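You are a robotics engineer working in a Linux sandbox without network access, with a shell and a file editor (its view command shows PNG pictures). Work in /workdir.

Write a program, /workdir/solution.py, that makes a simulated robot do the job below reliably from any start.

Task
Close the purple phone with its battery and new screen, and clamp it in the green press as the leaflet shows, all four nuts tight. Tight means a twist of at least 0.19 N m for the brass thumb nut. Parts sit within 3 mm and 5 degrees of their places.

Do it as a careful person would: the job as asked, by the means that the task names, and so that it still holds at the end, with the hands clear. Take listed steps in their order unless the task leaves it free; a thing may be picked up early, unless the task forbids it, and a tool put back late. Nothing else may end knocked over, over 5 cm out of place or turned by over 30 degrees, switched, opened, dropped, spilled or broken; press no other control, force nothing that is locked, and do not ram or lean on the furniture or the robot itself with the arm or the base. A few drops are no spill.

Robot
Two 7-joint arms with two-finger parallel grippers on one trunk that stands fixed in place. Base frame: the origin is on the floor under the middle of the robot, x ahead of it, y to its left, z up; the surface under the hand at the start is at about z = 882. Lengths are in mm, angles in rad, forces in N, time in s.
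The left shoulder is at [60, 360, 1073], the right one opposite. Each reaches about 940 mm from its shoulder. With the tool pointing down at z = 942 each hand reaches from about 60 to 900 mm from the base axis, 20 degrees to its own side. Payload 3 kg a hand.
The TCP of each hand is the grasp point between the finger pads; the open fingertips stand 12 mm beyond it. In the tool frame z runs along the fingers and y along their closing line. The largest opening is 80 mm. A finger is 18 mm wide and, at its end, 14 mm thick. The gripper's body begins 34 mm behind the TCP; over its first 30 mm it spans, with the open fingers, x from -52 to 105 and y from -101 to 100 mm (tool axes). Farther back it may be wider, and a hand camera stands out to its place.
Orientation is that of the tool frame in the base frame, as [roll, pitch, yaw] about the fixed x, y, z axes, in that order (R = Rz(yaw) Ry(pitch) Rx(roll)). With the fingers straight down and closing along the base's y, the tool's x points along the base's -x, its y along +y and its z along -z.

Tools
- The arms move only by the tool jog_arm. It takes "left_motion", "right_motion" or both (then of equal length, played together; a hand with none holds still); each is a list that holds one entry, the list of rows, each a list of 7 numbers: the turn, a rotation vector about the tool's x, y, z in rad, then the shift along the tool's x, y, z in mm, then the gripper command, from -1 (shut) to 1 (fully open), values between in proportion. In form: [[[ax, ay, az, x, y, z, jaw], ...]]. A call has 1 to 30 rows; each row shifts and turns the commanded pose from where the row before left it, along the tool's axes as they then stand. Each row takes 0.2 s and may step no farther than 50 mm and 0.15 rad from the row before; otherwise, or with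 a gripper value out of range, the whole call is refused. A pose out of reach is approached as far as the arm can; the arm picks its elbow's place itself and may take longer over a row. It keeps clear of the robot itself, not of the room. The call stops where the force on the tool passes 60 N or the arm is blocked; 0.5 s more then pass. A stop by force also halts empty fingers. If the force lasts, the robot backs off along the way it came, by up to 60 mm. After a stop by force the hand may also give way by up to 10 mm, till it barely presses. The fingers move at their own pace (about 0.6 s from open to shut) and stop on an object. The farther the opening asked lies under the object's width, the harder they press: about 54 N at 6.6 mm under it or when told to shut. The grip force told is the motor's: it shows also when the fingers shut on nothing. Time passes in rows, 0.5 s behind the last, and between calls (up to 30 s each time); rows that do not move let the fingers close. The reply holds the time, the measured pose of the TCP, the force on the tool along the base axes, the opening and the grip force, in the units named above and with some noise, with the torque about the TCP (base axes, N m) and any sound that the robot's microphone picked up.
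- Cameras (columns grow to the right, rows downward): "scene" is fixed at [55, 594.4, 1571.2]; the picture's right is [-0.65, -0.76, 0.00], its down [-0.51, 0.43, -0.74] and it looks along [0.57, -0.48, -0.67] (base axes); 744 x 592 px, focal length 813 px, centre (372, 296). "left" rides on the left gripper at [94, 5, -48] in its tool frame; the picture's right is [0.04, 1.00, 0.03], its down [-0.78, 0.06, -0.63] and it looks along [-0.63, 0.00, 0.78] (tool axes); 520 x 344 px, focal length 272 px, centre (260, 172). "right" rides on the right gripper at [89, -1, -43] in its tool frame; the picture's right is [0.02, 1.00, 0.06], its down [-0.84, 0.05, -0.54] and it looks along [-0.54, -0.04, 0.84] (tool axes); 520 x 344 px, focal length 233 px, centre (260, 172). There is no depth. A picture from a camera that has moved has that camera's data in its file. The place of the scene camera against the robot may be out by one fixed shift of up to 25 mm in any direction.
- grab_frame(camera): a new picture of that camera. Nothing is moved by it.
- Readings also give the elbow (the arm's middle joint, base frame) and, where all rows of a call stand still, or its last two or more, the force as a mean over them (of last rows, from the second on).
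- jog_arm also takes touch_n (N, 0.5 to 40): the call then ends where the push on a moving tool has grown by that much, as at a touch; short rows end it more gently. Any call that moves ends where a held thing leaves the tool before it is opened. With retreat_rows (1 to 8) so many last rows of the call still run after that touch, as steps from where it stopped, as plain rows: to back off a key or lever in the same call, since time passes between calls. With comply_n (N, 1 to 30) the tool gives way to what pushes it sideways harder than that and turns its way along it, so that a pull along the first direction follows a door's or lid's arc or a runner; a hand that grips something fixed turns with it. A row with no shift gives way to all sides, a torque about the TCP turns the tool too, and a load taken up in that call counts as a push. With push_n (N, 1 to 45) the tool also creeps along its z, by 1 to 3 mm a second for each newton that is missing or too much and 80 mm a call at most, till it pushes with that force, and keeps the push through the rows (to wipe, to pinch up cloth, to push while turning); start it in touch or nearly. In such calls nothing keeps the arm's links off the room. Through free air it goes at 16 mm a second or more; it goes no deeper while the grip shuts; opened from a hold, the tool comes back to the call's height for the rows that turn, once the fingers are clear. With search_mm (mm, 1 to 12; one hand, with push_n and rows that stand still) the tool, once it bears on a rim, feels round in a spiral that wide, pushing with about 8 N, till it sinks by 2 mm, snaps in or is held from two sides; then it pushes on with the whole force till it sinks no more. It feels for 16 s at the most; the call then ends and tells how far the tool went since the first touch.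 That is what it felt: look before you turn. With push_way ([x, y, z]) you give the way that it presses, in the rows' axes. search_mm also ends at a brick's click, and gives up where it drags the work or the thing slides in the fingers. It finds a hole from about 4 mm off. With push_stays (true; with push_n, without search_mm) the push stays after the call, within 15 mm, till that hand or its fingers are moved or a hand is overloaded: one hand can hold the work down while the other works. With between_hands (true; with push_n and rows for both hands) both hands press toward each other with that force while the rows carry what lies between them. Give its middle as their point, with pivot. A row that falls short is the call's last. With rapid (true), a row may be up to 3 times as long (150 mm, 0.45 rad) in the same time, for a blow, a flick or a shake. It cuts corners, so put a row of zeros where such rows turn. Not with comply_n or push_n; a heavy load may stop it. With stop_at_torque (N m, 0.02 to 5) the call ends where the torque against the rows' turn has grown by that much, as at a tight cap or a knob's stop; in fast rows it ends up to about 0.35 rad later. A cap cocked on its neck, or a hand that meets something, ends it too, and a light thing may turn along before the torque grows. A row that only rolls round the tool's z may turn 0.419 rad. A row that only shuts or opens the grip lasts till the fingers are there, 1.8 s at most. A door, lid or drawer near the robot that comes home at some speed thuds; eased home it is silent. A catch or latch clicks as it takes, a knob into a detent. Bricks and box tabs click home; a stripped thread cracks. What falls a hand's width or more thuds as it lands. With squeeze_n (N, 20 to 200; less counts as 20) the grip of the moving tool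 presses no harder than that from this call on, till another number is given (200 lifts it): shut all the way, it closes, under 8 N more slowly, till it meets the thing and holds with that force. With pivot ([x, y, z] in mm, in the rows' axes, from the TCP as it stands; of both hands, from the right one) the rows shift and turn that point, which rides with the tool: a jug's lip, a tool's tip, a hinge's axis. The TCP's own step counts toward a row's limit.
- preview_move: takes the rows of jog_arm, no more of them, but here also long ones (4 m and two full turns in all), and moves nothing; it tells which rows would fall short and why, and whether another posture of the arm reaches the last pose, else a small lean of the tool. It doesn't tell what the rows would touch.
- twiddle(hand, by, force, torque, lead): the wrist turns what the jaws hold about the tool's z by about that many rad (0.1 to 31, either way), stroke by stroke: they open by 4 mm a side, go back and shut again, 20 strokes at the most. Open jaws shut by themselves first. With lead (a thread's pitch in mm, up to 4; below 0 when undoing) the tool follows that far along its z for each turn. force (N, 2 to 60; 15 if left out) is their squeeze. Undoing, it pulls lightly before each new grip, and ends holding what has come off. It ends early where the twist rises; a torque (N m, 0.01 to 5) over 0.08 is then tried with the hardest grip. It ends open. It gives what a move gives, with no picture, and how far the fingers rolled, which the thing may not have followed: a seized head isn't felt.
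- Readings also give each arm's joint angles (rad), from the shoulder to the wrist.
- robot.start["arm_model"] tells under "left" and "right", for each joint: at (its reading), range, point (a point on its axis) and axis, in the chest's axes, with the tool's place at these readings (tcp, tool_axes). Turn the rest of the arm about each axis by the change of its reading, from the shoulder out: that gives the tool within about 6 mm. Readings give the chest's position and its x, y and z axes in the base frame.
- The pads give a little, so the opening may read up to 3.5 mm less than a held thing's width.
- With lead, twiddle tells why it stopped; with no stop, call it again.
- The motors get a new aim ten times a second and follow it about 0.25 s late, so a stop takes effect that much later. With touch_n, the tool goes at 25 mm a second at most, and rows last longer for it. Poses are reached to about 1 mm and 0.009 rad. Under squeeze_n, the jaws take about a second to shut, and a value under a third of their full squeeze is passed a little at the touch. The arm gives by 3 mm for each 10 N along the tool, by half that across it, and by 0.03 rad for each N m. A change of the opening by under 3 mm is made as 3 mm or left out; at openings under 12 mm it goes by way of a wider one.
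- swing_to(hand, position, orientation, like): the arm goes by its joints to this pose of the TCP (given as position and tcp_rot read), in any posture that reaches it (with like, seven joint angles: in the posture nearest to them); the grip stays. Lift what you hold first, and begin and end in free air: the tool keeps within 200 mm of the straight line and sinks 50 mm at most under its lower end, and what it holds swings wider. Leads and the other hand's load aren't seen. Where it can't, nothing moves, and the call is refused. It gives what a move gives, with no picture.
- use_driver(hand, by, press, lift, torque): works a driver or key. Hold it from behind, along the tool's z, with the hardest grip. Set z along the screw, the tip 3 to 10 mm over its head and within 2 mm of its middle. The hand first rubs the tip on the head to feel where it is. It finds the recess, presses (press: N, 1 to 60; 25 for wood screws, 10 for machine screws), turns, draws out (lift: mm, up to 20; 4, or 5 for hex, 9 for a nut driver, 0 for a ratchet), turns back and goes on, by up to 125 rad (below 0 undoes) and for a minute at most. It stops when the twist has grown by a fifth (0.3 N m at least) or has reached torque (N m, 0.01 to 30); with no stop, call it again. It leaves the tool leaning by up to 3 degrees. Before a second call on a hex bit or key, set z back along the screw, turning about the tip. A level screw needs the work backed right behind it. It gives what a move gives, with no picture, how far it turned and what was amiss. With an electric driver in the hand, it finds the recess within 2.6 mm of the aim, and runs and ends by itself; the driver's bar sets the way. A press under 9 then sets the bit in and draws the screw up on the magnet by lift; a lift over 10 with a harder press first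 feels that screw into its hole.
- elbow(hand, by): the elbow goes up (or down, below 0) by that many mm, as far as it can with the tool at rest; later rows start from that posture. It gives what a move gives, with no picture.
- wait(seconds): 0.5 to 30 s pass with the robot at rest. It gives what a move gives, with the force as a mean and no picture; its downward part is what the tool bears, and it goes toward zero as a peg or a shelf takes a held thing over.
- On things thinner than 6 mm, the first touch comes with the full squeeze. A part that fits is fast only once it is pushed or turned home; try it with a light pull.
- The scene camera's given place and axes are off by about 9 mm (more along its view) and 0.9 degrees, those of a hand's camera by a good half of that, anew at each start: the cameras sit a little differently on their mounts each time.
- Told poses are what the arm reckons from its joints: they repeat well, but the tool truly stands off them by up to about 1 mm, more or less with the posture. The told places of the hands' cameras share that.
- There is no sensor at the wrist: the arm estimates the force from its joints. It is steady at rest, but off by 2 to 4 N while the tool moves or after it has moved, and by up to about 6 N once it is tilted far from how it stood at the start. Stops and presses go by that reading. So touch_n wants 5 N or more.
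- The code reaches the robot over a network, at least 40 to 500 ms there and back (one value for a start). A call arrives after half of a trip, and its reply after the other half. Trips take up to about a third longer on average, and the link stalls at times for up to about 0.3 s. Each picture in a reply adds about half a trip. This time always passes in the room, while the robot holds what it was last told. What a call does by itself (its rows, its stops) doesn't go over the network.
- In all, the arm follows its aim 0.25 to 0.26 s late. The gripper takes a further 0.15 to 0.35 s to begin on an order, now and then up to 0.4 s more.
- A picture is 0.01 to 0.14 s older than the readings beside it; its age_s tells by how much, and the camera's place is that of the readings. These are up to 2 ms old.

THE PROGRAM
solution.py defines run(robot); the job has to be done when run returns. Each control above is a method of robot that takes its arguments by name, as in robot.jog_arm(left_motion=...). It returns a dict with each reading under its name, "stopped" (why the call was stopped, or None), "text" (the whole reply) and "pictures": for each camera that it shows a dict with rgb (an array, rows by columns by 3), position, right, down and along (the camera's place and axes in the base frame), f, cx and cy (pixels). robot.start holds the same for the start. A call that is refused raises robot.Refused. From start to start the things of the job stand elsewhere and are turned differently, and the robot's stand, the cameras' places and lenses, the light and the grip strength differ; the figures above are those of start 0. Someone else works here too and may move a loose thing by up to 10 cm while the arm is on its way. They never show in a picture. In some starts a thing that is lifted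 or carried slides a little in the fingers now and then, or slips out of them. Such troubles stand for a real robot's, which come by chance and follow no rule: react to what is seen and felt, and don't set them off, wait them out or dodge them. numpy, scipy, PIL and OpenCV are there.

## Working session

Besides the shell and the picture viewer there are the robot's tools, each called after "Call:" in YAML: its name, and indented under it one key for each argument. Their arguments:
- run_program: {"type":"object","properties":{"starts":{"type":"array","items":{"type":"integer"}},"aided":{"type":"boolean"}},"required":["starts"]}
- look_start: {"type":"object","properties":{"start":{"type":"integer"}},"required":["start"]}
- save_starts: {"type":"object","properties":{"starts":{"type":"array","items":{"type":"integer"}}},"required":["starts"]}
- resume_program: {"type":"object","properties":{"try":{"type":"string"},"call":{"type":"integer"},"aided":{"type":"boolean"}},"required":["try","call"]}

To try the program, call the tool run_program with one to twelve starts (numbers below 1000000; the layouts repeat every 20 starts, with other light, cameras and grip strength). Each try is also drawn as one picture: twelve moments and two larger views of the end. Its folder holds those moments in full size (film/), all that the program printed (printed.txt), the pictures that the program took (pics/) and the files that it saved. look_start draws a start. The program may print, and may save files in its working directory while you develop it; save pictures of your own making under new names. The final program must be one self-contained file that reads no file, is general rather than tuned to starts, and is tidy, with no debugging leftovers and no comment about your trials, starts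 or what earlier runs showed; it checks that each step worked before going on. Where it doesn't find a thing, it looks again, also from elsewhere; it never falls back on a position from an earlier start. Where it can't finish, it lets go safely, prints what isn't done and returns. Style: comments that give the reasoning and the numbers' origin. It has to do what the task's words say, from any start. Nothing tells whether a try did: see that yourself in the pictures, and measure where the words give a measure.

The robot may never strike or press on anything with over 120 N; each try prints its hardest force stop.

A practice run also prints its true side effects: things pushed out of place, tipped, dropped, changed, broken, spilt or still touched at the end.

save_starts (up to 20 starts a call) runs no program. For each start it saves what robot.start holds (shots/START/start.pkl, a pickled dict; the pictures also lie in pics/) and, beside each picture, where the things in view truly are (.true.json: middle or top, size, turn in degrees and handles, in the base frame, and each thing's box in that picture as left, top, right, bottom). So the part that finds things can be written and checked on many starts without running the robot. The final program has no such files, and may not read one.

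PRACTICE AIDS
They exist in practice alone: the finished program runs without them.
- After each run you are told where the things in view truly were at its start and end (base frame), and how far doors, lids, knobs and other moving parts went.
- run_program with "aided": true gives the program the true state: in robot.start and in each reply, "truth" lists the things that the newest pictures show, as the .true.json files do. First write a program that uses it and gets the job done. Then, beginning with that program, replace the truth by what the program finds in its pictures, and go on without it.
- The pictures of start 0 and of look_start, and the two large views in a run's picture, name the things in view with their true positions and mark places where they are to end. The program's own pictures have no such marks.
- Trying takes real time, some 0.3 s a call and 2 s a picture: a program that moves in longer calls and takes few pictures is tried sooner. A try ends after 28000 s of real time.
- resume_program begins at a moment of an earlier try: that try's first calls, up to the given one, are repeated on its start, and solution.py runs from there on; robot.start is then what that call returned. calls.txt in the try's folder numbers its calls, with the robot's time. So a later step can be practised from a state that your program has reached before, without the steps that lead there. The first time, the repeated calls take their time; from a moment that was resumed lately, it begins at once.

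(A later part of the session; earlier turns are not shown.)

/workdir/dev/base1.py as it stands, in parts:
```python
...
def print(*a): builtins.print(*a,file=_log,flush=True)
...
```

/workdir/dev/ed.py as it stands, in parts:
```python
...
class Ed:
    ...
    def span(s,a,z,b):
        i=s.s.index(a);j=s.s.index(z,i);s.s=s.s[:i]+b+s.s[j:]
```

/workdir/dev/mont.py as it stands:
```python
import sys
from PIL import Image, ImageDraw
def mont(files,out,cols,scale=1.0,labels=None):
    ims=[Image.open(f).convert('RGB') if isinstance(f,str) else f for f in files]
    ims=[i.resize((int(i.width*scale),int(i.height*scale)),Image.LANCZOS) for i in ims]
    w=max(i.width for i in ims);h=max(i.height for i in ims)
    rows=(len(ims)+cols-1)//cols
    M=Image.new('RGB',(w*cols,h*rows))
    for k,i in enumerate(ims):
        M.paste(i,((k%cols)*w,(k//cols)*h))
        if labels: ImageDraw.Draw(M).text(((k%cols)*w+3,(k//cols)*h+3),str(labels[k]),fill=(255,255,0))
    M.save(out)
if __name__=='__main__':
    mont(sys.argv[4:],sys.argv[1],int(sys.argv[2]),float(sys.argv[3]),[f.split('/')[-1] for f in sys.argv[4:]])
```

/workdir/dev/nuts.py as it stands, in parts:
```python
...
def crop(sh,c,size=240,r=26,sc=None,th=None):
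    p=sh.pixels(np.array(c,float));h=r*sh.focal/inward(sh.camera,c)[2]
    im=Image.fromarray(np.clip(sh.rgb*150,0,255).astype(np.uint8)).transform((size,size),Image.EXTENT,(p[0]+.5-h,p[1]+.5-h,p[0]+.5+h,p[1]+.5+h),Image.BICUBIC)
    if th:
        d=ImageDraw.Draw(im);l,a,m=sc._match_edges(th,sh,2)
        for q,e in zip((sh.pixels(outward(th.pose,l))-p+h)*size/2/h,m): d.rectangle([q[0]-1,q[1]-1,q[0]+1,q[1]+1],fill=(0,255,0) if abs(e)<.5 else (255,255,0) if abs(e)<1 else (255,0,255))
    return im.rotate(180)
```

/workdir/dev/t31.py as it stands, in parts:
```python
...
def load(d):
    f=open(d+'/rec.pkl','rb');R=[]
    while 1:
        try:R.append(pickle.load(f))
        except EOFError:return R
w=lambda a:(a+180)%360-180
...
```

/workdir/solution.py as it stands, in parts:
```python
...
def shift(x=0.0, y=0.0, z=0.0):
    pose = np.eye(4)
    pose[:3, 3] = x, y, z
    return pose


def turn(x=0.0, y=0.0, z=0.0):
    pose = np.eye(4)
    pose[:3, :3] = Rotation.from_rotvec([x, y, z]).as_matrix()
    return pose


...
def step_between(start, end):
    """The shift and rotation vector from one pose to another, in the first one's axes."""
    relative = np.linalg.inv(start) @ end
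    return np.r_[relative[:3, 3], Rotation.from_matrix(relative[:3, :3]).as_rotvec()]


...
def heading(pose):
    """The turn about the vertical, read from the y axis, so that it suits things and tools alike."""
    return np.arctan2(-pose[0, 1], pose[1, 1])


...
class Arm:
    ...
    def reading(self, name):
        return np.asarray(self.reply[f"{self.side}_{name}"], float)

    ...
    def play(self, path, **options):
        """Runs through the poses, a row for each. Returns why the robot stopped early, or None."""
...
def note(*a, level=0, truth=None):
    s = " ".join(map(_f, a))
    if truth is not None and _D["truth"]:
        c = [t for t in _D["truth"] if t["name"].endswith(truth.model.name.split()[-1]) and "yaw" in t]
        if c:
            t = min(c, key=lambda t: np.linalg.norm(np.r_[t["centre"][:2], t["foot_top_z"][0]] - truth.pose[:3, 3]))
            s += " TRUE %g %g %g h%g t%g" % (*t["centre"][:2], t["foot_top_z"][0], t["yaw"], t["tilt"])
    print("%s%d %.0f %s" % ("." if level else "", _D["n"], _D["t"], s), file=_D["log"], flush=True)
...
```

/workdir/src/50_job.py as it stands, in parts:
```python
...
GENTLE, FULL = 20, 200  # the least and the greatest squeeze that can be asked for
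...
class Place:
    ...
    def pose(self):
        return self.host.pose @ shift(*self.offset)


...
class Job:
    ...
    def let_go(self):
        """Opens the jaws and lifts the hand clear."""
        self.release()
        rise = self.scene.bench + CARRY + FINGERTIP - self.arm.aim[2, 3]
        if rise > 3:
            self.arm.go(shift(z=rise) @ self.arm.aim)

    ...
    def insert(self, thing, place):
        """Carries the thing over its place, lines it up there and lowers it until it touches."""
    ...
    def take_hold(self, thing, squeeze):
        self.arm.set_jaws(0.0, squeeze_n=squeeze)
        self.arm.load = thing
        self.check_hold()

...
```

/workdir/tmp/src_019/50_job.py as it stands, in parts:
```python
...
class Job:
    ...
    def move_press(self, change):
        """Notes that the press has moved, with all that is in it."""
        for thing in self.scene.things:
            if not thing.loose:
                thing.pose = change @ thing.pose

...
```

```bash
cd /workdir && cat dev/t31.py | head -30; cat > dev/t51.py <<'E'
import sys;sys.path.insert(0,'dev')
from t31 import *
R=load('runs/'+sys.argv[1]);last=None
for m in range(int(sys.argv[2]),len(R)):
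    T=R[m][2].get('truth') or []
    P=[t for t in T if t['name'].endswith('press')]
    if not P: continue
    p=P[0];a=np.radians(p['yaw']);M=np.array([[np.cos(a),np.sin(a)],[-np.sin(a),np.cos(a)]]);o={}
    for t in T:
        if t['name'].endswith('nut'):
            xy=M@np.subtract(t['centre'],p['centre'])[:2];o[(int(xy[0]>0),int(xy[1]>0))]='%6.1f'%w(t['yaw']-p['yaw'])
    line='%6.1f | '%p['yaw']+' '.join(o.get(k,'     -') for k in [(0,1),(1,0),(0,0),(1,1)])
    if line!=last: print(m,line)
    last=line
E
python dev/t51.py 046_start257 395
```

```text
import sys,glob,pickle,numpy as np,os
def load(d):
    f=open(d+'/rec.pkl','rb');R=[]
    while 1:
        try:R.append(pickle.load(f))
        except EOFError:return R
w=lambda a:(a+180)%360-180
def rows(d):
    R=load('runs/'+d);pos=[];O=[]
    for n,(name,k,r) in enumerate(R):
        if 0<k.get('stop_at_torque',0)<=0.4:
            h='left' if 'left_motion' in k else 'right';st=bool(r['stopped']);e=n+st
            p=np.array(r[h+'_position'])
            def tr(x,nm):
                c=[t for t in x.get('truth') or [] if t['name'].endswith(nm)]
                return min(c,key=lambda t:np.linalg.norm(np.subtract(t['centre'][:2],p[:2])))
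            pl=tr(r,'plate');a=np.radians(pl['yaw']);v=p[:2]-pl['centre'][:2];q=(int(v@[np.cos(a),np.sin(a)]>0),int(v@[-np.sin(a),np.cos(a)]>0))
            T=[R[m][2][h+'_ft_torque'][2] for m in (n-2,n-1,e,e+1,e+2)]
            dn=-w(tr(R[e+2][2],'nut')['yaw']-tr(R[n-2][2],'nut')['yaw']);dp=-w(tr(R[e+2][2],'plate')['yaw']-tr(R[n-2][2],'plate')['yaw'])
            F=np.array(R[e][2][h+'_ft_force'])-R[e+2][2][h+'_ft_force']
            O.append(dict(n=n,q=q,st=st,tw=T[2]-T[4],T=T,rel=dn-dp,pl=dp,F=F,g=k['stop_at_torque'],dz=R[e][2][h+'_position'][2]-R[n-1][2][h+'_position'][2],ff=r[h+'_finger_force']))
    return O
if __name__=='__main__':
  for d in sys.argv[1:]:
    O=rows(d);print(d,O[0]['ff'])
    for q in sorted({o['q'] for o in O}):
        for o in O:
            if o['q']==q and (o['st'] or o['tw']>0.13 or o['pl']>1): print(q,o['n'],'S' if o['st'] else '-','tw %.2f'%o['tw'],'g%.2f'%o['g'],[round(t*100) for t in o['T']],'rel %d pl %d'%(o['rel'],o['pl']),o['F'].round(),'dz %.1f'%o['dz'])
395  -17.0 |  107.0  133.0  -26.0  124.0
398  -17.0 |  107.0  133.0  -27.0  124.0
399  -35.0 |  106.0  132.0  -27.0  -47.0
400  -36.0 |  107.0  133.0  -26.0  -46.0
406  -35.0 |  106.0  132.0  -27.0  -47.0
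407  -13.0 |  107.0  133.0  -27.0  -47.0
417  -17.0 |  107.0  133.0  -26.0  -46.0
421  -26.0 |  106.0  133.0  -27.0  -47.0
425  -30.0 |  106.0  133.0  -27.0  -47.0
426  -33.0 |  106.0  133.0  -27.0  -47.0
430  -34.0 |  107.0  133.0  -26.0  -46.0
431  -37.0 |  106.0  133.0  -27.0  -46.0
435  -38.0 |  107.0  133.0  -26.0  -46.0
436  -41.0 |  106.0  133.0  -26.0  -46.0
441  -44.0 |  106.0  133.0  -26.0  -46.0
449  -44.0 |  106.0  133.0  -27.0  -46.0
450  -13.0 |  106.0  132.0  -27.0  -47.0
451  -13.0 |  106.0  133.0  -27.0  -47.0
459  -13.0 |  106.0  132.0  -27.0  -47.0
460  -16.0 |  106.0  132.0  -27.0  -47.0
464  -17.0 |  106.0  132.0  -26.0  -46.0
465  -20.0 |  106.0  131.0  -27.0  -47.0
475  -21.0 |  106.0  131.0  -27.0  -47.0
476  -25.0 |  106.0  131.0  -27.0  -47.0
480  -26.0 |  106.0  131.0  -27.0  -47.0
481  -30.0 |  106.0  131.0  -27.0  -46.0
482  -30.0 |  106.0  131.0  -27.0  -47.0
484  -31.0 |  106.0  131.0  -27.0  -46.0
486  -35.0 |  106.0  131.0  -27.0  -46.0
487  -35.0 |  106.0  131.0  -27.0  -47.0
495  -14.0 |  106.0  131.0  -27.0  -46.0
496  -14.0 |  107.0  132.0  -27.0  -46.0
504  -13.0 |  106.0  131.0  -27.0  -48.0
505  -14.0 |  106.0  131.0  -27.0  -50.0
508  -14.0 |  106.0  131.0  -27.0  -51.0
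509  -16.0 |  106.0  131.0  -27.0  -52.0
510  -18.0 |  106.0  131.0  -27.0  -53.0
511  -18.0 |  106.0  131.0  -27.0  -54.0
520  -28.0 |  106.0  131.0  -27.0  -54.0
523  -28.0 |  105.0  131.0  -27.0  -54.0
524  -32.0 |  106.0  131.0  -27.0  -54.0
525  -36.0 |  106.0  131.0  -27.0  -54.0
529  -36.0 |  105.0  131.0  -27.0  -54.0
530  -40.0 |  106.0  131.0  -27.0  -54.0
531  -40.0 |  105.0  131.0  -27.0  -54.0
539  -14.0 |  106.0  131.0  -27.0  -54.0
540  -14.0 |  106.0  132.0  -27.0  -53.0
```

```bash
cd /workdir && cat > tmp/e.py <<'E'
import sys;sys.path.insert(0,'dev')
from ed import Ed
with Ed(50) as r:
    r.span('''        self.take_hold(plate, FULL)
''','''    def keep_press''','''        try:
            self.take_hold(plate, FULL)
            before = arm.pose
            arm.play(arm.line(arm.aim, change @ arm.aim, 2.0), touch_n=30)
            note("  slid", step_between(before, arm.pose) * [1, 1, 1, 1e3, 1e3, 1e3], arm.reading("ft_force"), arm.torque, arm.width, truth=self.press)
            self.scene.move_press(shift(*arm.pose[:2, 3]) @ turn(z=heading(arm.pose) - heading(before))
                                  @ shift(*-before[:2, 3]))
        finally:
            self.let_go()

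''')
    r("# a nut meets its spacer 6 to 7 mm down the stud, after five turns or more","# a nut meets its spacer 5 to 7 mm down the stud, mostly after five turns")
E
cat dev/ed.py; python tmp/e.py && grep -n "def slide_press" -A38 src/50_job.py | cut -c1-130 && python build.py final && python dev/lint.py; cp solution.py tmp/final_047.py; rm -rf tmp/src_047; cp -r src tmp/src_047
```

```text
import glob
class Ed:
    def __init__(s,n): s.f=glob.glob(f'/workdir/src/{n}*')[0];s.s=open(s.f).read()
    def __enter__(s): return s
    def __exit__(s,t,*a):
        if t is None: open(s.f,'w').write(s.s)
    def __call__(s,a,b):
        assert s.s.count(a)==1,(s.s.count(a),a)
        s.s=s.s.replace(a,b)
    def span(s,a,z,b):
        i=s.s.index(a);j=s.s.index(z,i);s.s=s.s[:i]+b+s.s[j:]
619:    def slide_press(self, home):
620-        """Slides the press along the bench by the plate's handle. Lifting would open it while the nuts are slack."""
621-        self.engage_for(home)
622-        arm, plate, change = self.arm, self.landmark, home @ np.linalg.inv(self.press.pose)
623-        hold = plate.pose @ shift(z=GRIPS[PLATE].tips + FINGERTIP) @ DOWN
624-        arm.opening = plate.span + 2 * GAP
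625-        self.travel(arm, shift(z=30) @ hold)
626-        if arm.feel(hold, force=10) > GRIPS[PLATE].spare:
627-            raise Trouble("the fingers do not get round the plate's handle")
628-        try:
629-            self.take_hold(plate, FULL)
630-            before = arm.pose
631-            arm.play(arm.line(arm.aim, change @ arm.aim, 2.0), touch_n=30)
632-            note("  slid", step_between(before, arm.pose) * [1, 1, 1, 1e3, 1e3, 1e3], arm.reading("ft_force"), arm.torque, arm
633-            self.scene.move_press(shift(*arm.pose[:2, 3]) @ turn(z=heading(arm.pose) - heading(before))
634-                                  @ shift(*-before[:2, 3]))
635-        finally:
636-            self.let_go()
637-
638-    def keep_press(self, home):
639-        """The press may turn along with a tight nut. It is brought back at a third of what counts as out of place."""
640-        def at_home():
641-            self.look_at_press()
642-            step = step_between(home, self.press.pose)
643-            note("  home", step * [1, 1, 1, 1e3, 1e3, 1e3], truth=self.press)
644-            return np.hypot(*step[:2]) < 17 and abs(step[5]) < 0.17
645-
646-        for _ in range(2):
647-            if at_home():
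648-                return True
649-            self.slide_press(home)
650-        return at_home()
651-
652-    def clamp(self, nuts, home):
653-        """Takes the nuts crosswise, round after round, so that the plate goes down evenly, until all stay tight."""
654-        pending, high, failures = list(nuts), list(nuts), 0
655-        for _ in range(60):
656-            nut = pending.pop(0)
657-            note("NUT", nuts.index(nut))
1613 lines
unused candidates {'score'}
```

```bash
cd /workdir; cmp solution.py tmp/final_047.py && grep -c "note(" solution.py; ls runs | tail -2
```

```text
0
046_start215
046_start257
```

Call:
run_program:
  starts: [260,261,262,263,264,265,266,267,268,269]

```text
start 260: the program ran to its end; ended at 1395 s after 698 calls; force stops 0; side effects: none; picture: runs/047_start260/film.png
truly, at the start (base frame, mm): green screen press middle [477.0, 179.0, 912.0], turned 13.0 degrees; red press pad middle [511.0, -37.0, 898.0], turned 13.0 degrees; open purple phone middle [433.0, 294.0, 898.0], turned -4.0 degrees; pouch battery middle [715.0, -52.0, 897.0], turned 172.0 degrees; replacement screen middle [492.0, 45.0, 896.0], turned 13.0 degrees; red press pad middle [724.0, -137.0, 898.0], turned 8.0 degrees; pressure plate middle [693.0, 107.0, 912.0], turned 137.0 degrees; nylon spacer middle [701.0, 339.0, 891.0], turned 62.0 degrees; nylon spacer middle [707.0, 300.0, 891.0], turned 24.0 degrees; nylon spacer middle [728.0, 266.0, 891.0], turned 44.0 degrees; nylon spacer middle [644.0, 336.0, 891.0], turned 97.0 degrees; brass thumb nut middle [671.0, 286.0, 894.0], turned -166.0 degrees; brass thumb nut middle [677.0, 234.0, 894.0], turned -53.0 degrees; brass thumb nut middle [598.0, 339.0, 894.0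], turned 69.0 degrees; brass thumb nut middle [611.0, 216.0, 894.0], turned 118.0 degrees; phone mat middle [433.0, 294.0, 888.0], turned -94.0 degrees
truly, at the end (base frame, mm): green screen press middle [475.0, 187.0, 912.0], turned 4.0 degrees; pressure plate middle [475.0, 186.0, 935.0], turned -176.0 degrees; nylon spacer middle [543.0, 234.0, 930.0], turned 55.0 degrees; nylon spacer middle [406.0, 138.0, 930.0], turned 19.0 degrees; nylon spacer middle [550.0, 149.0, 930.0], turned 56.0 degrees; nylon spacer middle [399.0, 224.0, 930.0], turned 91.0 degrees; brass thumb nut middle [543.0, 235.0, 941.0], turned 13.0 degrees; brass thumb nut middle [550.0, 150.0, 941.0], turned 93.0 degrees; brass thumb nut middle [406.0, 139.0, 941.0], turned 107.0 degrees; brass thumb nut middle [400.0, 224.0, 941.0], turned -60.0 degrees; bath run key middle [617.0, -435.0, 934.0], slid to -0.0 (shut 0.0, open 2.0); corroded circuit board middle [484.0, -238.0, 883.0], turned 119.0 degrees; bath lid middle [704.0, -361.0, 997.0], turned to -0.0 degrees (shut 0.0, open 105.0); corroded circuit board middle [466.0, -159.0, 883.0], turned -71.0 degrees; phone mat middle [433.0, 294.0, 888.0], turned -94.0 degrees; ultrasonic cleaning bath middle [678.0, -364.0, 937.0], turned -82.0 degrees
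truly, parts that move: bath lid turns from 0 (shut) to 105 (open) degrees: -0 at the start, -0 to -0 on the way, -0 at the end; bath run key slides from 0 (shut) to 2 (open) mm: -0 at the start, -0 to -0 on the way, -0 at the end
The phone is closed and clamped, all four nuts are tight.

start 261: the program ran to its end; ended at 846 s after 478 calls; force stops 0; side effects: none; picture: runs/047_start261/film.png
truly, at the start (base frame, mm): green screen press middle [399.0, 92.0, 905.0], turned 3.0 degrees; red press pad middle [430.0, -124.0, 891.0], turned 10.0 degrees; open purple phone middle [347.0, 207.0, 891.0], turned -4.0 degrees; pouch battery middle [615.0, -112.0, 890.0], turned 10.0 degrees; replacement screen middle [414.0, -32.0, 889.0], turned 10.0 degrees; red press pad middle [629.0, -194.0, 891.0], turned 10.0 degrees; pressure plate middle [592.0, 22.0, 904.0], turned -80.0 degrees; nylon spacer middle [597.0, 247.0, 885.0], turned -9.0 degrees; nylon spacer middle [615.0, 187.0, 885.0], turned 4.0 degrees; nylon spacer middle [606.0, 153.0, 885.0], turned -16.0 degrees; nylon spacer middle [545.0, 247.0, 885.0], turned 100.0 degrees; brass thumb nut middle [563.0, 191.0, 888.0], turned 100.0 degrees; brass thumb nut middle [525.0, 139.0, 888.0], turned -110.0 degrees; brass thumb nut middle [510.0, 246.0, 888.0], turned 36.0 degrees; brass thumb nut middle [510.0, 199.0, 888.0], turned 115.0 degrees; press parts mat middle [594.0, 15.0, 882.0], turned -80.0 degrees
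truly, at the end (base frame, mm): green screen press middle [400.0, 92.0, 905.0], turned 2.0 degrees; pressure plate middle [399.0, 92.0, 928.0], turned -179.0 degrees; nylon spacer middle [469.0, 136.0, 924.0], turned -19.0 degrees; nylon spacer middle [471.0, 52.0, 924.0], turned -5.0 degrees; nylon spacer middle [327.0, 133.0, 923.0], turned -45.0 degrees; nylon spacer middle [330.0, 48.0, 923.0], turned 102.0 degrees; brass thumb nut middle [469.0, 137.0, 935.0], turned 144.0 degrees; brass thumb nut middle [472.0, 52.0, 935.0], turned -58.0 degrees; brass thumb nut middle [330.0, 47.0, 934.0], turned -87.0 degrees; brass thumb nut middle [327.0, 132.0, 934.0], turned 42.0 degrees; corroded circuit board middle [392.0, -366.0, 877.0], turned -100.0 degrees; bath lid middle [620.0, -437.0, 990.0], turned to -0.0 degrees (shut 0.0, open 105.0); bath run key middle [536.0, -514.0, 928.0], slid to -0.0 (shut 0.0, open 2.0); corroded circuit board middle [360.0, -259.0, 877.0], turned 144.0 degrees; ultrasonic cleaning bath middle [594.0, -441.0, 931.0], turned -80.0 degrees; phone mat middle [347.0, 207.0, 882.0], turned -94.0 degrees
truly, parts that move: bath lid turns from 0 (shut) to 105 (open) degrees: -0 at the start, -0 to -0 on the way, -0 at the end; bath run key slides from 0 (shut) to 2 (open) mm: -0 at the start, -0 to -0 on the way, -0 at the end
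The phone is closed and clamped, all four nuts are tight.

start 262: the program ran to its end; ended at 1304 s after 685 calls; force stops 0; side effects: none; picture: runs/047_start262/film.png
truly, at the start (base frame, mm): green screen press middle [579.0, 152.0, 899.0], turned -6.0 degrees; red press pad middle [580.0, -43.0, 884.0], turned -5.0 degrees; open purple phone middle [529.0, 281.0, 886.0], turned 3.0 degrees; pouch battery middle [772.0, -89.0, 884.0], turned -171.0 degrees; replacement screen middle [587.0, 44.0, 883.0], turned -5.0 degrees; red press pad middle [771.0, -175.0, 885.0], turned 1.0 degrees; pressure plate middle [763.0, 24.0, 899.0], turned 104.0 degrees; nylon spacer middle [801.0, 273.0, 879.0], turned 77.0 degrees; nylon spacer middle [798.0, 226.0, 879.0], turned 3.0 degrees; nylon spacer middle [816.0, 150.0, 879.0], turned -66.0 degrees; nylon spacer middle [729.0, 240.0, 879.0], turned 102.0 degrees; brass thumb nut middle [760.0, 214.0, 882.0], turned 41.0 degrees; brass thumb nut middle [754.0, 169.0, 882.0], turned -27.0 degrees; brass thumb nut middle [726.0, 284.0, 882.0], turned -155.0 degrees; brass thumb nut middle [714.0, 145.0, 882.0], turned -35.0 degrees; phone mat middle [529.0, 281.0, 876.0], turned -87.0 degrees
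truly, at the end (base frame, mm): green screen press middle [579.0, 154.0, 899.0], turned -6.0 degrees; pressure plate middle [579.0, 153.0, 922.0], turned 174.0 degrees; nylon spacer middle [644.0, 104.0, 917.0], turned -4.0 degrees; nylon spacer middle [652.0, 187.0, 917.0], turned -73.0 degrees; nylon spacer middle [512.0, 202.0, 917.0], turned 92.0 degrees; brass thumb nut middle [504.0, 119.0, 928.0], turned 102.0 degrees; brass thumb nut middle [644.0, 105.0, 928.0], turned 37.0 degrees; brass thumb nut middle [653.0, 188.0, 928.0], turned -51.0 degrees; brass thumb nut middle [513.0, 203.0, 928.0], turned 149.0 degrees; bath run key middle [630.0, -459.0, 922.0], slid to -0.0 (shut 0.0, open 2.0); corroded circuit board middle [538.0, -254.0, 871.0], turned 103.0 degrees; bath lid middle [726.0, -396.0, 985.0], turned to -0.0 degrees (shut 0.0, open 105.0); corroded circuit board middle [520.0, -166.0, 871.0], turned 92.0 degrees; phone mat middle [529.0, 281.0, 876.0], turned -87.0 degrees; ultrasonic cleaning bath middle [700.0, -396.0, 925.0], turned -90.0 degrees
truly, parts that move: bath run key slides from 0 (shut) to 2 (open) mm: -0 at the start, -0 to -0 on the way, -0 at the end; bath lid turns from 0 (shut) to 105 (open) degrees: -0 at the start, -0 to -0 on the way, -0 at the end
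The phone is closed and clamped, all four nuts are tight.

start 263: the program ran to its end; ended at 959 s after 546 calls; force stops 0; side effects: none; picture: runs/047_start263/film.png
truly, at the start (base frame, mm): green screen press middle [452.0, 94.0, 918.0], turned -3.0 degrees; red press pad middle [465.0, -119.0, 904.0], turned -4.0 degrees; open purple phone middle [497.0, 214.0, 906.0], turned 0.0 degrees; pouch battery middle [646.0, -167.0, 902.0], turned -18.0 degrees; replacement screen middle [471.0, -30.0, 903.0], turned -4.0 degrees; red press pad middle [640.0, -253.0, 903.0], turned -4.0 degrees; pressure plate middle [637.0, -24.0, 917.0], turned 100.0 degrees; nylon spacer middle [681.0, 120.0, 898.0], turned -22.0 degrees; nylon spacer middle [679.0, 166.0, 898.0], turned 125.0 degrees; nylon spacer middle [651.0, 111.0, 898.0], turned 15.0 degrees; nylon spacer middle [662.0, 224.0, 898.0], turned 10.0 degrees; brass thumb nut middle [716.0, 192.0, 901.0], turned -149.0 degrees; brass thumb nut middle [607.0, 108.0, 901.0], turned -125.0 degrees; brass thumb nut middle [615.0, 220.0, 901.0], turned -23.0 degrees; brass thumb nut middle [640.0, 156.0, 901.0], turned -51.0 degrees; bath lid middle [574.0, -471.0, 1004.0], turned to -0.0 degrees (shut 0.0, open 105.0)
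truly, at the end (base frame, mm): green screen press middle [450.0, 95.0, 918.0], turned -4.0 degrees; red press pad middle [450.0, 95.0, 906.0], turned -4.0 degrees; pressure plate middle [450.0, 95.0, 941.0], turned -4.0 degrees; nylon spacer middle [516.0, 48.0, 936.0], turned -28.0 degrees; nylon spacer middle [377.0, 57.0, 936.0], turned 103.0 degrees; nylon spacer middle [382.0, 141.0, 936.0], turned -2.0 degrees; nylon spacer middle [523.0, 131.0, 936.0], turned 7.0 degrees; brass thumb nut middle [523.0, 132.0, 947.0], turned -82.0 degrees; brass thumb nut middle [383.0, 142.0, 947.0], turned -109.0 degrees; brass thumb nut middle [377.0, 58.0, 947.0], turned -6.0 degrees; brass thumb nut middle [517.0, 48.0, 947.0], turned 22.0 degrees; bath lid middle [574.0, -471.0, 1004.0], turned to -0.0 degrees (shut 0.0, open 105.0); bath run key middle [473.0, -526.0, 941.0], slid to -0.0 (shut 0.0, open 2.0); corroded circuit board middle [394.0, -335.0, 891.0], turned -85.0 degrees; ultrasonic cleaning bath middle [548.0, -469.0, 944.0], turned -94.0 degrees; corroded circuit board middle [391.0, -243.0, 891.0], turned 86.0 degrees
truly, parts that move: bath lid turns from 0 (shut) to 105 (open) degrees: -0 at the start, -0 to -0 on the way, -0 at the end; bath run key slides from 0 (shut) to 2 (open) mm: -0 at the start, -0 to -0 on the way, -0 at the end
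The phone is closed and clamped, all four nuts are tight.

start 264: the program ran to its end; ended at 1156 s after 556 calls; force stops 0; side effects: none; picture: runs/047_start264/film.png
truly, at the start (base frame, mm): green screen press middle [381.0, 130.0, 903.0], turned 5.0 degrees; red press pad middle [426.0, -65.0, 891.0], turned 4.0 degrees; open purple phone middle [355.0, 271.0, 890.0], turned -2.0 degrees; pouch battery middle [607.0, -81.0, 889.0], turned 9.0 degrees; replacement screen middle [421.0, 22.0, 889.0], turned 4.0 degrees; red press pad middle [612.0, -167.0, 890.0], turned 4.0 degrees; pressure plate middle [598.0, 76.0, 903.0], turned 96.0 degrees; nylon spacer middle [627.0, 319.0, 884.0], turned 108.0 degrees; nylon spacer middle [620.0, 256.0, 884.0], turned -56.0 degrees; nylon spacer middle [631.0, 188.0, 884.0], turned 23.0 degrees; nylon spacer middle [598.0, 288.0, 884.0], turned -17.0 degrees; brass thumb nut middle [572.0, 252.0, 887.0], turned 105.0 degrees; brass thumb nut middle [543.0, -71.0, 887.0], turned -145.0 degrees; brass thumb nut middle [522.0, 275.0, 887.0], turned -46.0 degrees; brass thumb nut middle [540.0, 228.0, 887.0], turned 142.0 degrees; bath lid middle [581.0, -398.0, 989.0], turned to -0.0 degrees (shut 0.0, open 105.0)
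truly, at the end (base frame, mm): green screen press middle [381.0, 129.0, 903.0], turned 3.0 degrees; pressure plate middle [380.0, 129.0, 925.0], turned 3.0 degrees; nylon spacer middle [446.0, 172.0, 920.0], turned 111.0 degrees; nylon spacer middle [450.0, 92.0, 921.0], turned 26.0 degrees; nylon spacer middle [311.0, 166.0, 920.0], turned -17.0 degrees; brass thumb nut middle [447.0, 173.0, 931.0], turned 139.0 degrees; brass thumb nut middle [451.0, 92.0, 931.0], turned -137.0 degrees; brass thumb nut middle [315.0, 85.0, 931.0], turned -102.0 degrees; brass thumb nut middle [311.0, 166.0, 931.0], turned 85.0 degrees; bath lid middle [581.0, -398.0, 989.0], turned to -0.0 degrees (shut 0.0, open 105.0); bath run key middle [490.0, -466.0, 927.0], slid to -0.0 (shut 0.0, open 2.0); corroded circuit board middle [352.0, -302.0, 876.0], turned 93.0 degrees; ultrasonic cleaning bath middle [555.0, -399.0, 930.0], turned -86.0 degrees; phone mat middle [355.0, 271.0, 881.0], turned -92.0 degrees; corroded circuit board middle [376.0, -170.0, 876.0], turned 107.0 degrees
truly, parts that move: bath lid turns from 0 (shut) to 105 (open) degrees: -0 at the start, -0 to -0 on the way, -0 at the end; bath run key slides from 0 (shut) to 2 (open) mm: -0 at the start, -0 to -0 on the way, -0 at the end
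The phone is closed and clamped, all four nuts are tight.

start 265: the program ran to its end; ended at 1108 s after 550 calls; force stops 0; side effects: none; picture: runs/047_start265/film.png
truly, at the start (base frame, mm): green screen press middle [348.0, 184.0, 918.0], turned -4.0 degrees; red press pad middle [357.0, -33.0, 904.0], turned 6.0 degrees; open purple phone middle [345.0, 315.0, 905.0], turned 15.0 degrees; pouch battery middle [599.0, -28.0, 902.0], turned -139.0 degrees; replacement screen middle [347.0, 61.0, 902.0], turned 6.0 degrees; red press pad middle [618.0, -113.0, 903.0], turned 13.0 degrees; pressure plate middle [573.0, 103.0, 917.0], turned 96.0 degrees; nylon spacer middle [577.0, 336.0, 897.0], turned -115.0 degrees; nylon spacer middle [566.0, 291.0, 897.0], turned -87.0 degrees; nylon spacer middle [486.0, 286.0, 897.0], turned -70.0 degrees; nylon spacer middle [526.0, 341.0, 897.0], turned -30.0 degrees; brass thumb nut middle [542.0, 225.0, 900.0], turned -89.0 degrees; brass thumb nut middle [529.0, -10.0, 900.0], turned -174.0 degrees; brass thumb nut middle [469.0, 330.0, 900.0], turned -63.0 degrees; brass thumb nut middle [484.0, 216.0, 900.0], turned 100.0 degrees; bath lid middle [615.0, -322.0, 1003.0], turned to -0.0 degrees (shut 0.0, open 105.0)
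truly, at the end (base frame, mm): green screen press middle [348.0, 182.0, 918.0], turned -4.0 degrees; pressure plate middle [347.0, 182.0, 941.0], turned -4.0 degrees; nylon spacer middle [421.0, 219.0, 936.0], turned -128.0 degrees; nylon spacer middle [415.0, 135.0, 936.0], turned -101.0 degrees; nylon spacer middle [280.0, 228.0, 936.0], turned -69.0 degrees; nylon spacer middle [275.0, 145.0, 936.0], turned -24.0 degrees; brass thumb nut middle [421.0, 220.0, 946.0], turned 32.0 degrees; brass thumb nut middle [416.0, 136.0, 946.0], turned 111.0 degrees; brass thumb nut middle [275.0, 145.0, 946.0], turned -56.0 degrees; brass thumb nut middle [281.0, 229.0, 946.0], turned -28.0 degrees; bath run key middle [535.0, -404.0, 940.0], slid to -0.0 (shut 0.0, open 2.0); bath lid middle [615.0, -322.0, 1003.0], turned to -0.0 degrees (shut 0.0, open 105.0); corroded circuit board middle [379.0, -250.0, 890.0], turned 138.0 degrees; ultrasonic cleaning bath middle [589.0, -328.0, 944.0], turned -77.0 degrees; phone mat middle [345.0, 315.0, 895.0], turned -75.0 degrees; corroded circuit board middle [383.0, -137.0, 890.0], turned 110.0 degrees
truly, parts that move: bath lid turns from 0 (shut) to 105 (open) degrees: -0 at the start, -0 to -0 on the way, -0 at the end; bath run key slides from 0 (shut) to 2 (open) mm: -0 at the start, -0 to -0 on the way, -0 at the end
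The phone is closed and clamped, all four nuts are tight.

start 266: the program ran to its end; ended at 1090 s after 536 calls; force stops 0; side effects: none; picture: runs/047_start266/film.png
truly, at the start (base frame, mm): green screen press middle [369.0, 67.0, 901.0], turned 3.0 degrees; red press pad middle [410.0, -133.0, 887.0], turned 7.0 degrees; open purple phone middle [374.0, 208.0, 888.0], turned 5.0 degrees; pouch battery middle [591.0, -167.0, 886.0], turned 2.0 degrees; replacement screen middle [399.0, -42.0, 885.0], turned 7.0 degrees; red press pad middle [593.0, -251.0, 887.0], turned 2.0 degrees; pressure plate middle [586.0, -31.0, 901.0], turned -88.0 degrees; nylon spacer middle [630.0, 202.0, 881.0], turned 109.0 degrees; nylon spacer middle [604.0, 138.0, 881.0], turned 157.0 degrees; nylon spacer middle [582.0, 166.0, 881.0], turned 36.0 degrees; nylon spacer middle [567.0, 201.0, 881.0], turned 169.0 degrees; brass thumb nut middle [538.0, 88.0, 884.0], turned 167.0 degrees; brass thumb nut middle [514.0, 171.0, 884.0], turned 84.0 degrees; brass thumb nut middle [532.0, 200.0, 884.0], turned -167.0 degrees; brass thumb nut middle [620.0, 98.0, 884.0], turned -124.0 degrees; press parts mat middle [586.0, -38.0, 878.0], turned -88.0 degrees
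truly, at the end (base frame, mm): green screen press middle [368.0, 67.0, 901.0], turned 3.0 degrees; pressure plate middle [367.0, 67.0, 923.0], turned -177.0 degrees; nylon spacer middle [435.0, 112.0, 919.0], turned 113.0 degrees; nylon spacer middle [440.0, 29.0, 919.0], turned 169.0 degrees; brass thumb nut middle [440.0, 30.0, 929.0], turned -70.0 degrees; brass thumb nut middle [296.0, 105.0, 929.0], turned 70.0 degrees; brass thumb nut middle [301.0, 21.0, 929.0], turned -125.0 degrees; brass thumb nut middle [435.0, 113.0, 929.0], turned 34.0 degrees; bath lid middle [543.0, -472.0, 986.0], turned to -0.0 degrees (shut 0.0, open 105.0); bath run key middle [448.0, -536.0, 924.0], slid to -0.0 (shut 0.0, open 2.0); corroded circuit board middle [356.0, -338.0, 873.0], turned 120.0 degrees; ultrasonic cleaning bath middle [517.0, -473.0, 927.0], turned -89.0 degrees; corroded circuit board middle [338.0, -226.0, 873.0], turned 76.0 degrees; phone mat middle [374.0, 208.0, 878.0], turned -85.0 degrees; screen mat middle [404.0, -87.0, 878.0], turned -83.0 degrees
truly, parts that move: bath lid turns from 0 (shut) to 105 (open) degrees: -0 at the start, -0 to -0 on the way, -0 at the end; bath run key slides from 0 (shut) to 2 (open) mm: -0 at the start, -0 to -0 on the way, -0 at the end
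The phone is closed and clamped, all four nuts are tight.

start 267: the program ran to its end; ended at 1086 s after 525 calls; force stops 0; side effects: none; picture: runs/047_start267/film.png
truly, at the start (base frame, mm): green screen press middle [397.0, 99.0, 914.0], turned -6.0 degrees; red press pad middle [364.0, -127.0, 900.0], turned -3.0 degrees; open purple phone middle [390.0, 221.0, 900.0], turned 4.0 degrees; pouch battery middle [577.0, -172.0, 898.0], turned -172.0 degrees; replacement screen middle [369.0, -31.0, 898.0], turned -3.0 degrees; red press pad middle [574.0, -256.0, 899.0], turned 0.0 degrees; pressure plate middle [574.0, -12.0, 913.0], turned 76.0 degrees; nylon spacer middle [632.0, 228.0, 893.0], turned -167.0 degrees; nylon spacer middle [633.0, 181.0, 893.0], turned -78.0 degrees; nylon spacer middle [638.0, 95.0, 893.0], turned -168.0 degrees; nylon spacer middle [537.0, 120.0, 893.0], turned -16.0 degrees; brass thumb nut middle [590.0, 161.0, 896.0], turned -38.0 degrees; brass thumb nut middle [580.0, 101.0, 896.0], turned -13.0 degrees; brass thumb nut middle [560.0, 220.0, 896.0], turned 128.0 degrees; brass thumb nut middle [519.0, 165.0, 896.0], turned 176.0 degrees; bath lid middle [523.0, -467.0, 999.0], turned to -0.0 degrees (shut 0.0, open 105.0)
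truly, at the end (base frame, mm): green screen press middle [394.0, 98.0, 914.0], turned -7.0 degrees; pressure plate middle [394.0, 98.0, 937.0], turned -7.0 degrees; nylon spacer middle [470.0, 131.0, 932.0], turned -174.0 degrees; nylon spacer middle [317.0, 65.0, 932.0], turned -85.0 degrees; nylon spacer middle [459.0, 46.0, 932.0], turned -176.0 degrees; brass thumb nut middle [318.0, 65.0, 943.0], turned -174.0 degrees; brass thumb nut middle [460.0, 47.0, 943.0], turned 40.0 degrees; brass thumb nut middle [470.0, 132.0, 943.0], turned -151.0 degrees; brass thumb nut middle [328.0, 149.0, 943.0], turned 17.0 degrees; bath lid middle [523.0, -467.0, 999.0], turned to -0.0 degrees (shut 0.0, open 105.0); bath run key middle [426.0, -526.0, 936.0], slid to -0.0 (shut 0.0, open 2.0); ultrasonic cleaning bath middle [497.0, -466.0, 939.0], turned -91.0 degrees; corroded circuit board middle [345.0, -278.0, 885.0], turned 115.0 degrees; corroded circuit board middle [327.0, -217.0, 885.0], turned 90.0 degrees; phone mat middle [390.0, 221.0, 890.0], turned -86.0 degrees; screen mat middle [366.0, -78.0, 890.0], turned -93.0 degrees
truly, parts that move: bath lid turns from 0 (shut) to 105 (open) degrees: -0 at the start, -0 to -0 on the way, -0 at the end; bath run key slides from 0 (shut) to 2 (open) mm: -0 at the start, -0 to -0 on the way, -0 at the end
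The phone is closed and clamped, all four nuts are tight.

start 268: the program ran to its end; ended at 988 s after 463 calls; force stops 0; side effects: none; picture: runs/047_start268/film.png
truly, at the start (base frame, mm): green screen press middle [415.0, 86.0, 900.0], turned 11.0 degrees; red press pad middle [402.0, -140.0, 886.0], turned -14.0 degrees; open purple phone middle [475.0, 213.0, 888.0], turned -7.0 degrees; pouch battery middle [594.0, -189.0, 885.0], turned -164.0 degrees; replacement screen middle [422.0, -58.0, 884.0], turned -14.0 degrees; red press pad middle [583.0, -280.0, 886.0], turned -7.0 degrees; pressure plate middle [612.0, -48.0, 899.0], turned 83.0 degrees; nylon spacer middle [677.0, 166.0, 880.0], turned 145.0 degrees; nylon spacer middle [694.0, 112.0, 880.0], turned 135.0 degrees; nylon spacer middle [524.0, -59.0, 875.0], turned 1.0 degrees; nylon spacer middle [651.0, 185.0, 880.0], turned -78.0 degrees; brass thumb nut middle [634.0, 152.0, 883.0], turned -138.0 degrees; brass thumb nut middle [625.0, 106.0, 883.0], turned -139.0 degrees; brass thumb nut middle [601.0, 193.0, 883.0], turned 28.0 degrees; brass thumb nut middle [585.0, 107.0, 883.0], turned -113.0 degrees; phone mat middle [475.0, 213.0, 878.0], turned -97.0 degrees
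truly, at the end (base frame, mm): green screen press middle [413.0, 89.0, 900.0], turned 12.0 degrees; pressure plate middle [413.0, 89.0, 922.0], turned 12.0 degrees; nylon spacer middle [472.0, 142.0, 917.0], turned 170.0 degrees; nylon spacer middle [355.0, 36.0, 917.0], turned 158.0 degrees; nylon spacer middle [338.0, 115.0, 917.0], turned 11.0 degrees; nylon spacer middle [488.0, 63.0, 917.0], turned -76.0 degrees; brass thumb nut middle [472.0, 143.0, 928.0], turned 66.0 degrees; brass thumb nut middle [488.0, 63.0, 928.0], turned 64.0 degrees; brass thumb nut middle [355.0, 35.0, 928.0], turned -150.0 degrees; brass thumb nut middle [338.0, 115.0, 928.0], turned 76.0 degrees; bath lid middle [506.0, -496.0, 986.0], turned to -0.0 degrees (shut 0.0, open 105.0); bath run key middle [403.0, -546.0, 923.0], slid to -0.0 (shut 0.0, open 2.0); ultrasonic cleaning bath middle [480.0, -493.0, 927.0], turned -97.0 degrees; corroded circuit board middle [336.0, -314.0, 873.0], turned 122.0 degrees; corroded circuit board middle [349.0, -216.0, 873.0], turned 76.0 degrees; phone mat middle [475.0, 213.0, 878.0], turned -97.0 degrees
truly, parts that move: bath lid turns from 0 (shut) to 105 (open) degrees: -0 at the start, -0 to -0 on the way, -0 at the end; bath run key slides from 0 (shut) to 2 (open) mm: -0 at the start, -0 to -0 on the way, -0 at the end
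The phone is closed and clamped, all four nuts are tight.

start 269: the program ran to its end; ended at 983 s after 551 calls; force stops 0; side effects: none; picture: runs/047_start269/film.png
truly, at the start (base frame, mm): green screen press middle [456.0, 121.0, 911.0], turned -14.0 degrees; red press pad middle [437.0, -104.0, 896.0], turned -16.0 degrees; open purple phone middle [493.0, 227.0, 898.0], turned -10.0 degrees; pouch battery middle [595.0, -171.0, 895.0], turned -2.0 degrees; replacement screen middle [460.0, -24.0, 895.0], turned -16.0 degrees; red press pad middle [574.0, -263.0, 896.0], turned -14.0 degrees; pressure plate middle [642.0, -43.0, 909.0], turned -107.0 degrees; nylon spacer middle [715.0, 177.0, 890.0], turned -30.0 degrees; nylon spacer middle [613.0, 109.0, 890.0], turned 37.0 degrees; nylon spacer middle [687.0, 62.0, 890.0], turned 21.0 degrees; nylon spacer middle [659.0, 188.0, 890.0], turned -75.0 degrees; brass thumb nut middle [686.0, 141.0, 893.0], turned -56.0 degrees; brass thumb nut middle [641.0, 88.0, 893.0], turned 161.0 degrees; brass thumb nut middle [605.0, 208.0, 892.0], turned -49.0 degrees; brass thumb nut middle [620.0, 149.0, 893.0], turned 20.0 degrees; screen press leaflet middle [815.0, -35.0, 1019.0], turned -104.0 degrees
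truly, at the end (base frame, mm): green screen press middle [456.0, 122.0, 911.0], turned -15.0 degrees; pressure plate middle [456.0, 122.0, 933.0], turned 165.0 degrees; nylon spacer middle [534.0, 144.0, 928.0], turned -32.0 degrees; nylon spacer middle [399.0, 181.0, 928.0], turned 95.0 degrees; nylon spacer middle [378.0, 100.0, 928.0], turned 19.0 degrees; nylon spacer middle [512.0, 64.0, 928.0], turned -80.0 degrees; brass thumb nut middle [534.0, 144.0, 939.0], turned 13.0 degrees; brass thumb nut middle [513.0, 64.0, 939.0], turned -163.0 degrees; brass thumb nut middle [400.0, 180.0, 939.0], turned -1.0 degrees; brass thumb nut middle [378.0, 100.0, 939.0], turned 78.0 degrees; bath lid middle [473.0, -467.0, 996.0], turned to -0.0 degrees (shut 0.0, open 105.0); bath run key middle [366.0, -505.0, 933.0], slid to -0.0 (shut 0.0, open 2.0); ultrasonic cleaning bath middle [448.0, -461.0, 937.0], turned -104.0 degrees; corroded circuit board middle [328.0, -293.0, 883.0], turned 38.0 degrees; corroded circuit board middle [309.0, -213.0, 883.0], turned 102.0 degrees; phone mat middle [493.0, 227.0, 888.0], turned -100.0 degrees
truly, parts that move: bath lid turns from 0 (shut) to 105 (open) degrees: -0 at the start, -0 to -0 on the way, -0 at the end; bath run key slides from 0 (shut) to 2 (open) mm: -0 at the start, -0 to -0 on the way, -0 at the end
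The phone is closed and clamped, all four nuts are tight.
```

```bash
cd /workdir && cat > dev/layers2.py <<'E'
"""per run: press view with the battery open, with the screen open, with the top pad, with bare spacers"""
import sys,glob,json,numpy as np;sys.path.insert(0,'dev')
from mont import mont
from PIL import Image
ims=[];lab=[]
for d in sorted(sum([glob.glob(f'runs/{a}*') for a in sys.argv[1:]],[])):
    F=sorted(f for f in glob.glob(d+'/pics/*.png') if '/000_' not in f)
    F.sort(key=lambda f:int(f.split('/')[-1].split('_')[0]))
    J=[json.load(open(f[:-4]+'.json')) for f in F];P=np.array([j['position'] for j in J])
    n=(np.linalg.norm(P[:,None]-P[None],axis=2)<12).sum(1);c=P[n.argmax()]
    V=[f for f,p in zip(F,P) if np.linalg.norm(p-c)<22]
    A=[np.asarray(Image.open(f).convert('RGB').rotate(180)).astype(float) for f in V]
    def red(a):
        a=a[150:260,225:295];return ((a[...,0]-a[...,1])/(a.max(2)+20)>0.35).mean()>0.35
    def brass(a):
        a=a[215:330,110:410];r,g,b=np.moveaxis(a,2,0);return (((np.minimum(r,g)-b)/(a.max(2)+20)>0.33)&(r>g)).sum()
    R=[red(a) for a in A];last=max(i for i in range(len(V)) if R[i]);first=last
    while R[first-1]:first-=1
    i=first-1;j=i-1
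    while A[j][110:160,245:275].mean()<70:j-=1
    k=next(q for q in range(last+1,len(V)) if brass(A[q])>600)-1
    for q in (j,i,last,k):
        ims.append(Image.open(V[q]).rotate(180).crop((120,40,400,330)));lab.append(d[-3:]+' '+V[q].split('/')[-1][:-4])
    print(d,len(F),'pictures;',sum(1 for f in F if int(f.split('/')[-1].split('_')[0])<=int(V[k].split('/')[-1].split('_')[0])),'up to the spacers')
mont(ims,'tmp/a.png',8,0.665,lab)
E
rm -f tmp/a.png; python dev/layers2.py 047
```

```text
runs/047_start260 128 pictures; 68 up to the spacers
runs/047_start261 106 pictures; 68 up to the spacers
runs/047_start262 129 pictures; 69 up to the spacers
runs/047_start263 118 pictures; 73 up to the spacers
runs/047_start264 117 pictures; 69 up to the spacers
runs/047_start265 117 pictures; 72 up to the spacers
runs/047_start266 111 pictures; 68 up to the spacers
runs/047_start267 118 pictures; 75 up to the spacers
runs/047_start268 105 pictures; 68 up to the spacers
runs/047_start269 121 pictures; 76 up to the spacers
```

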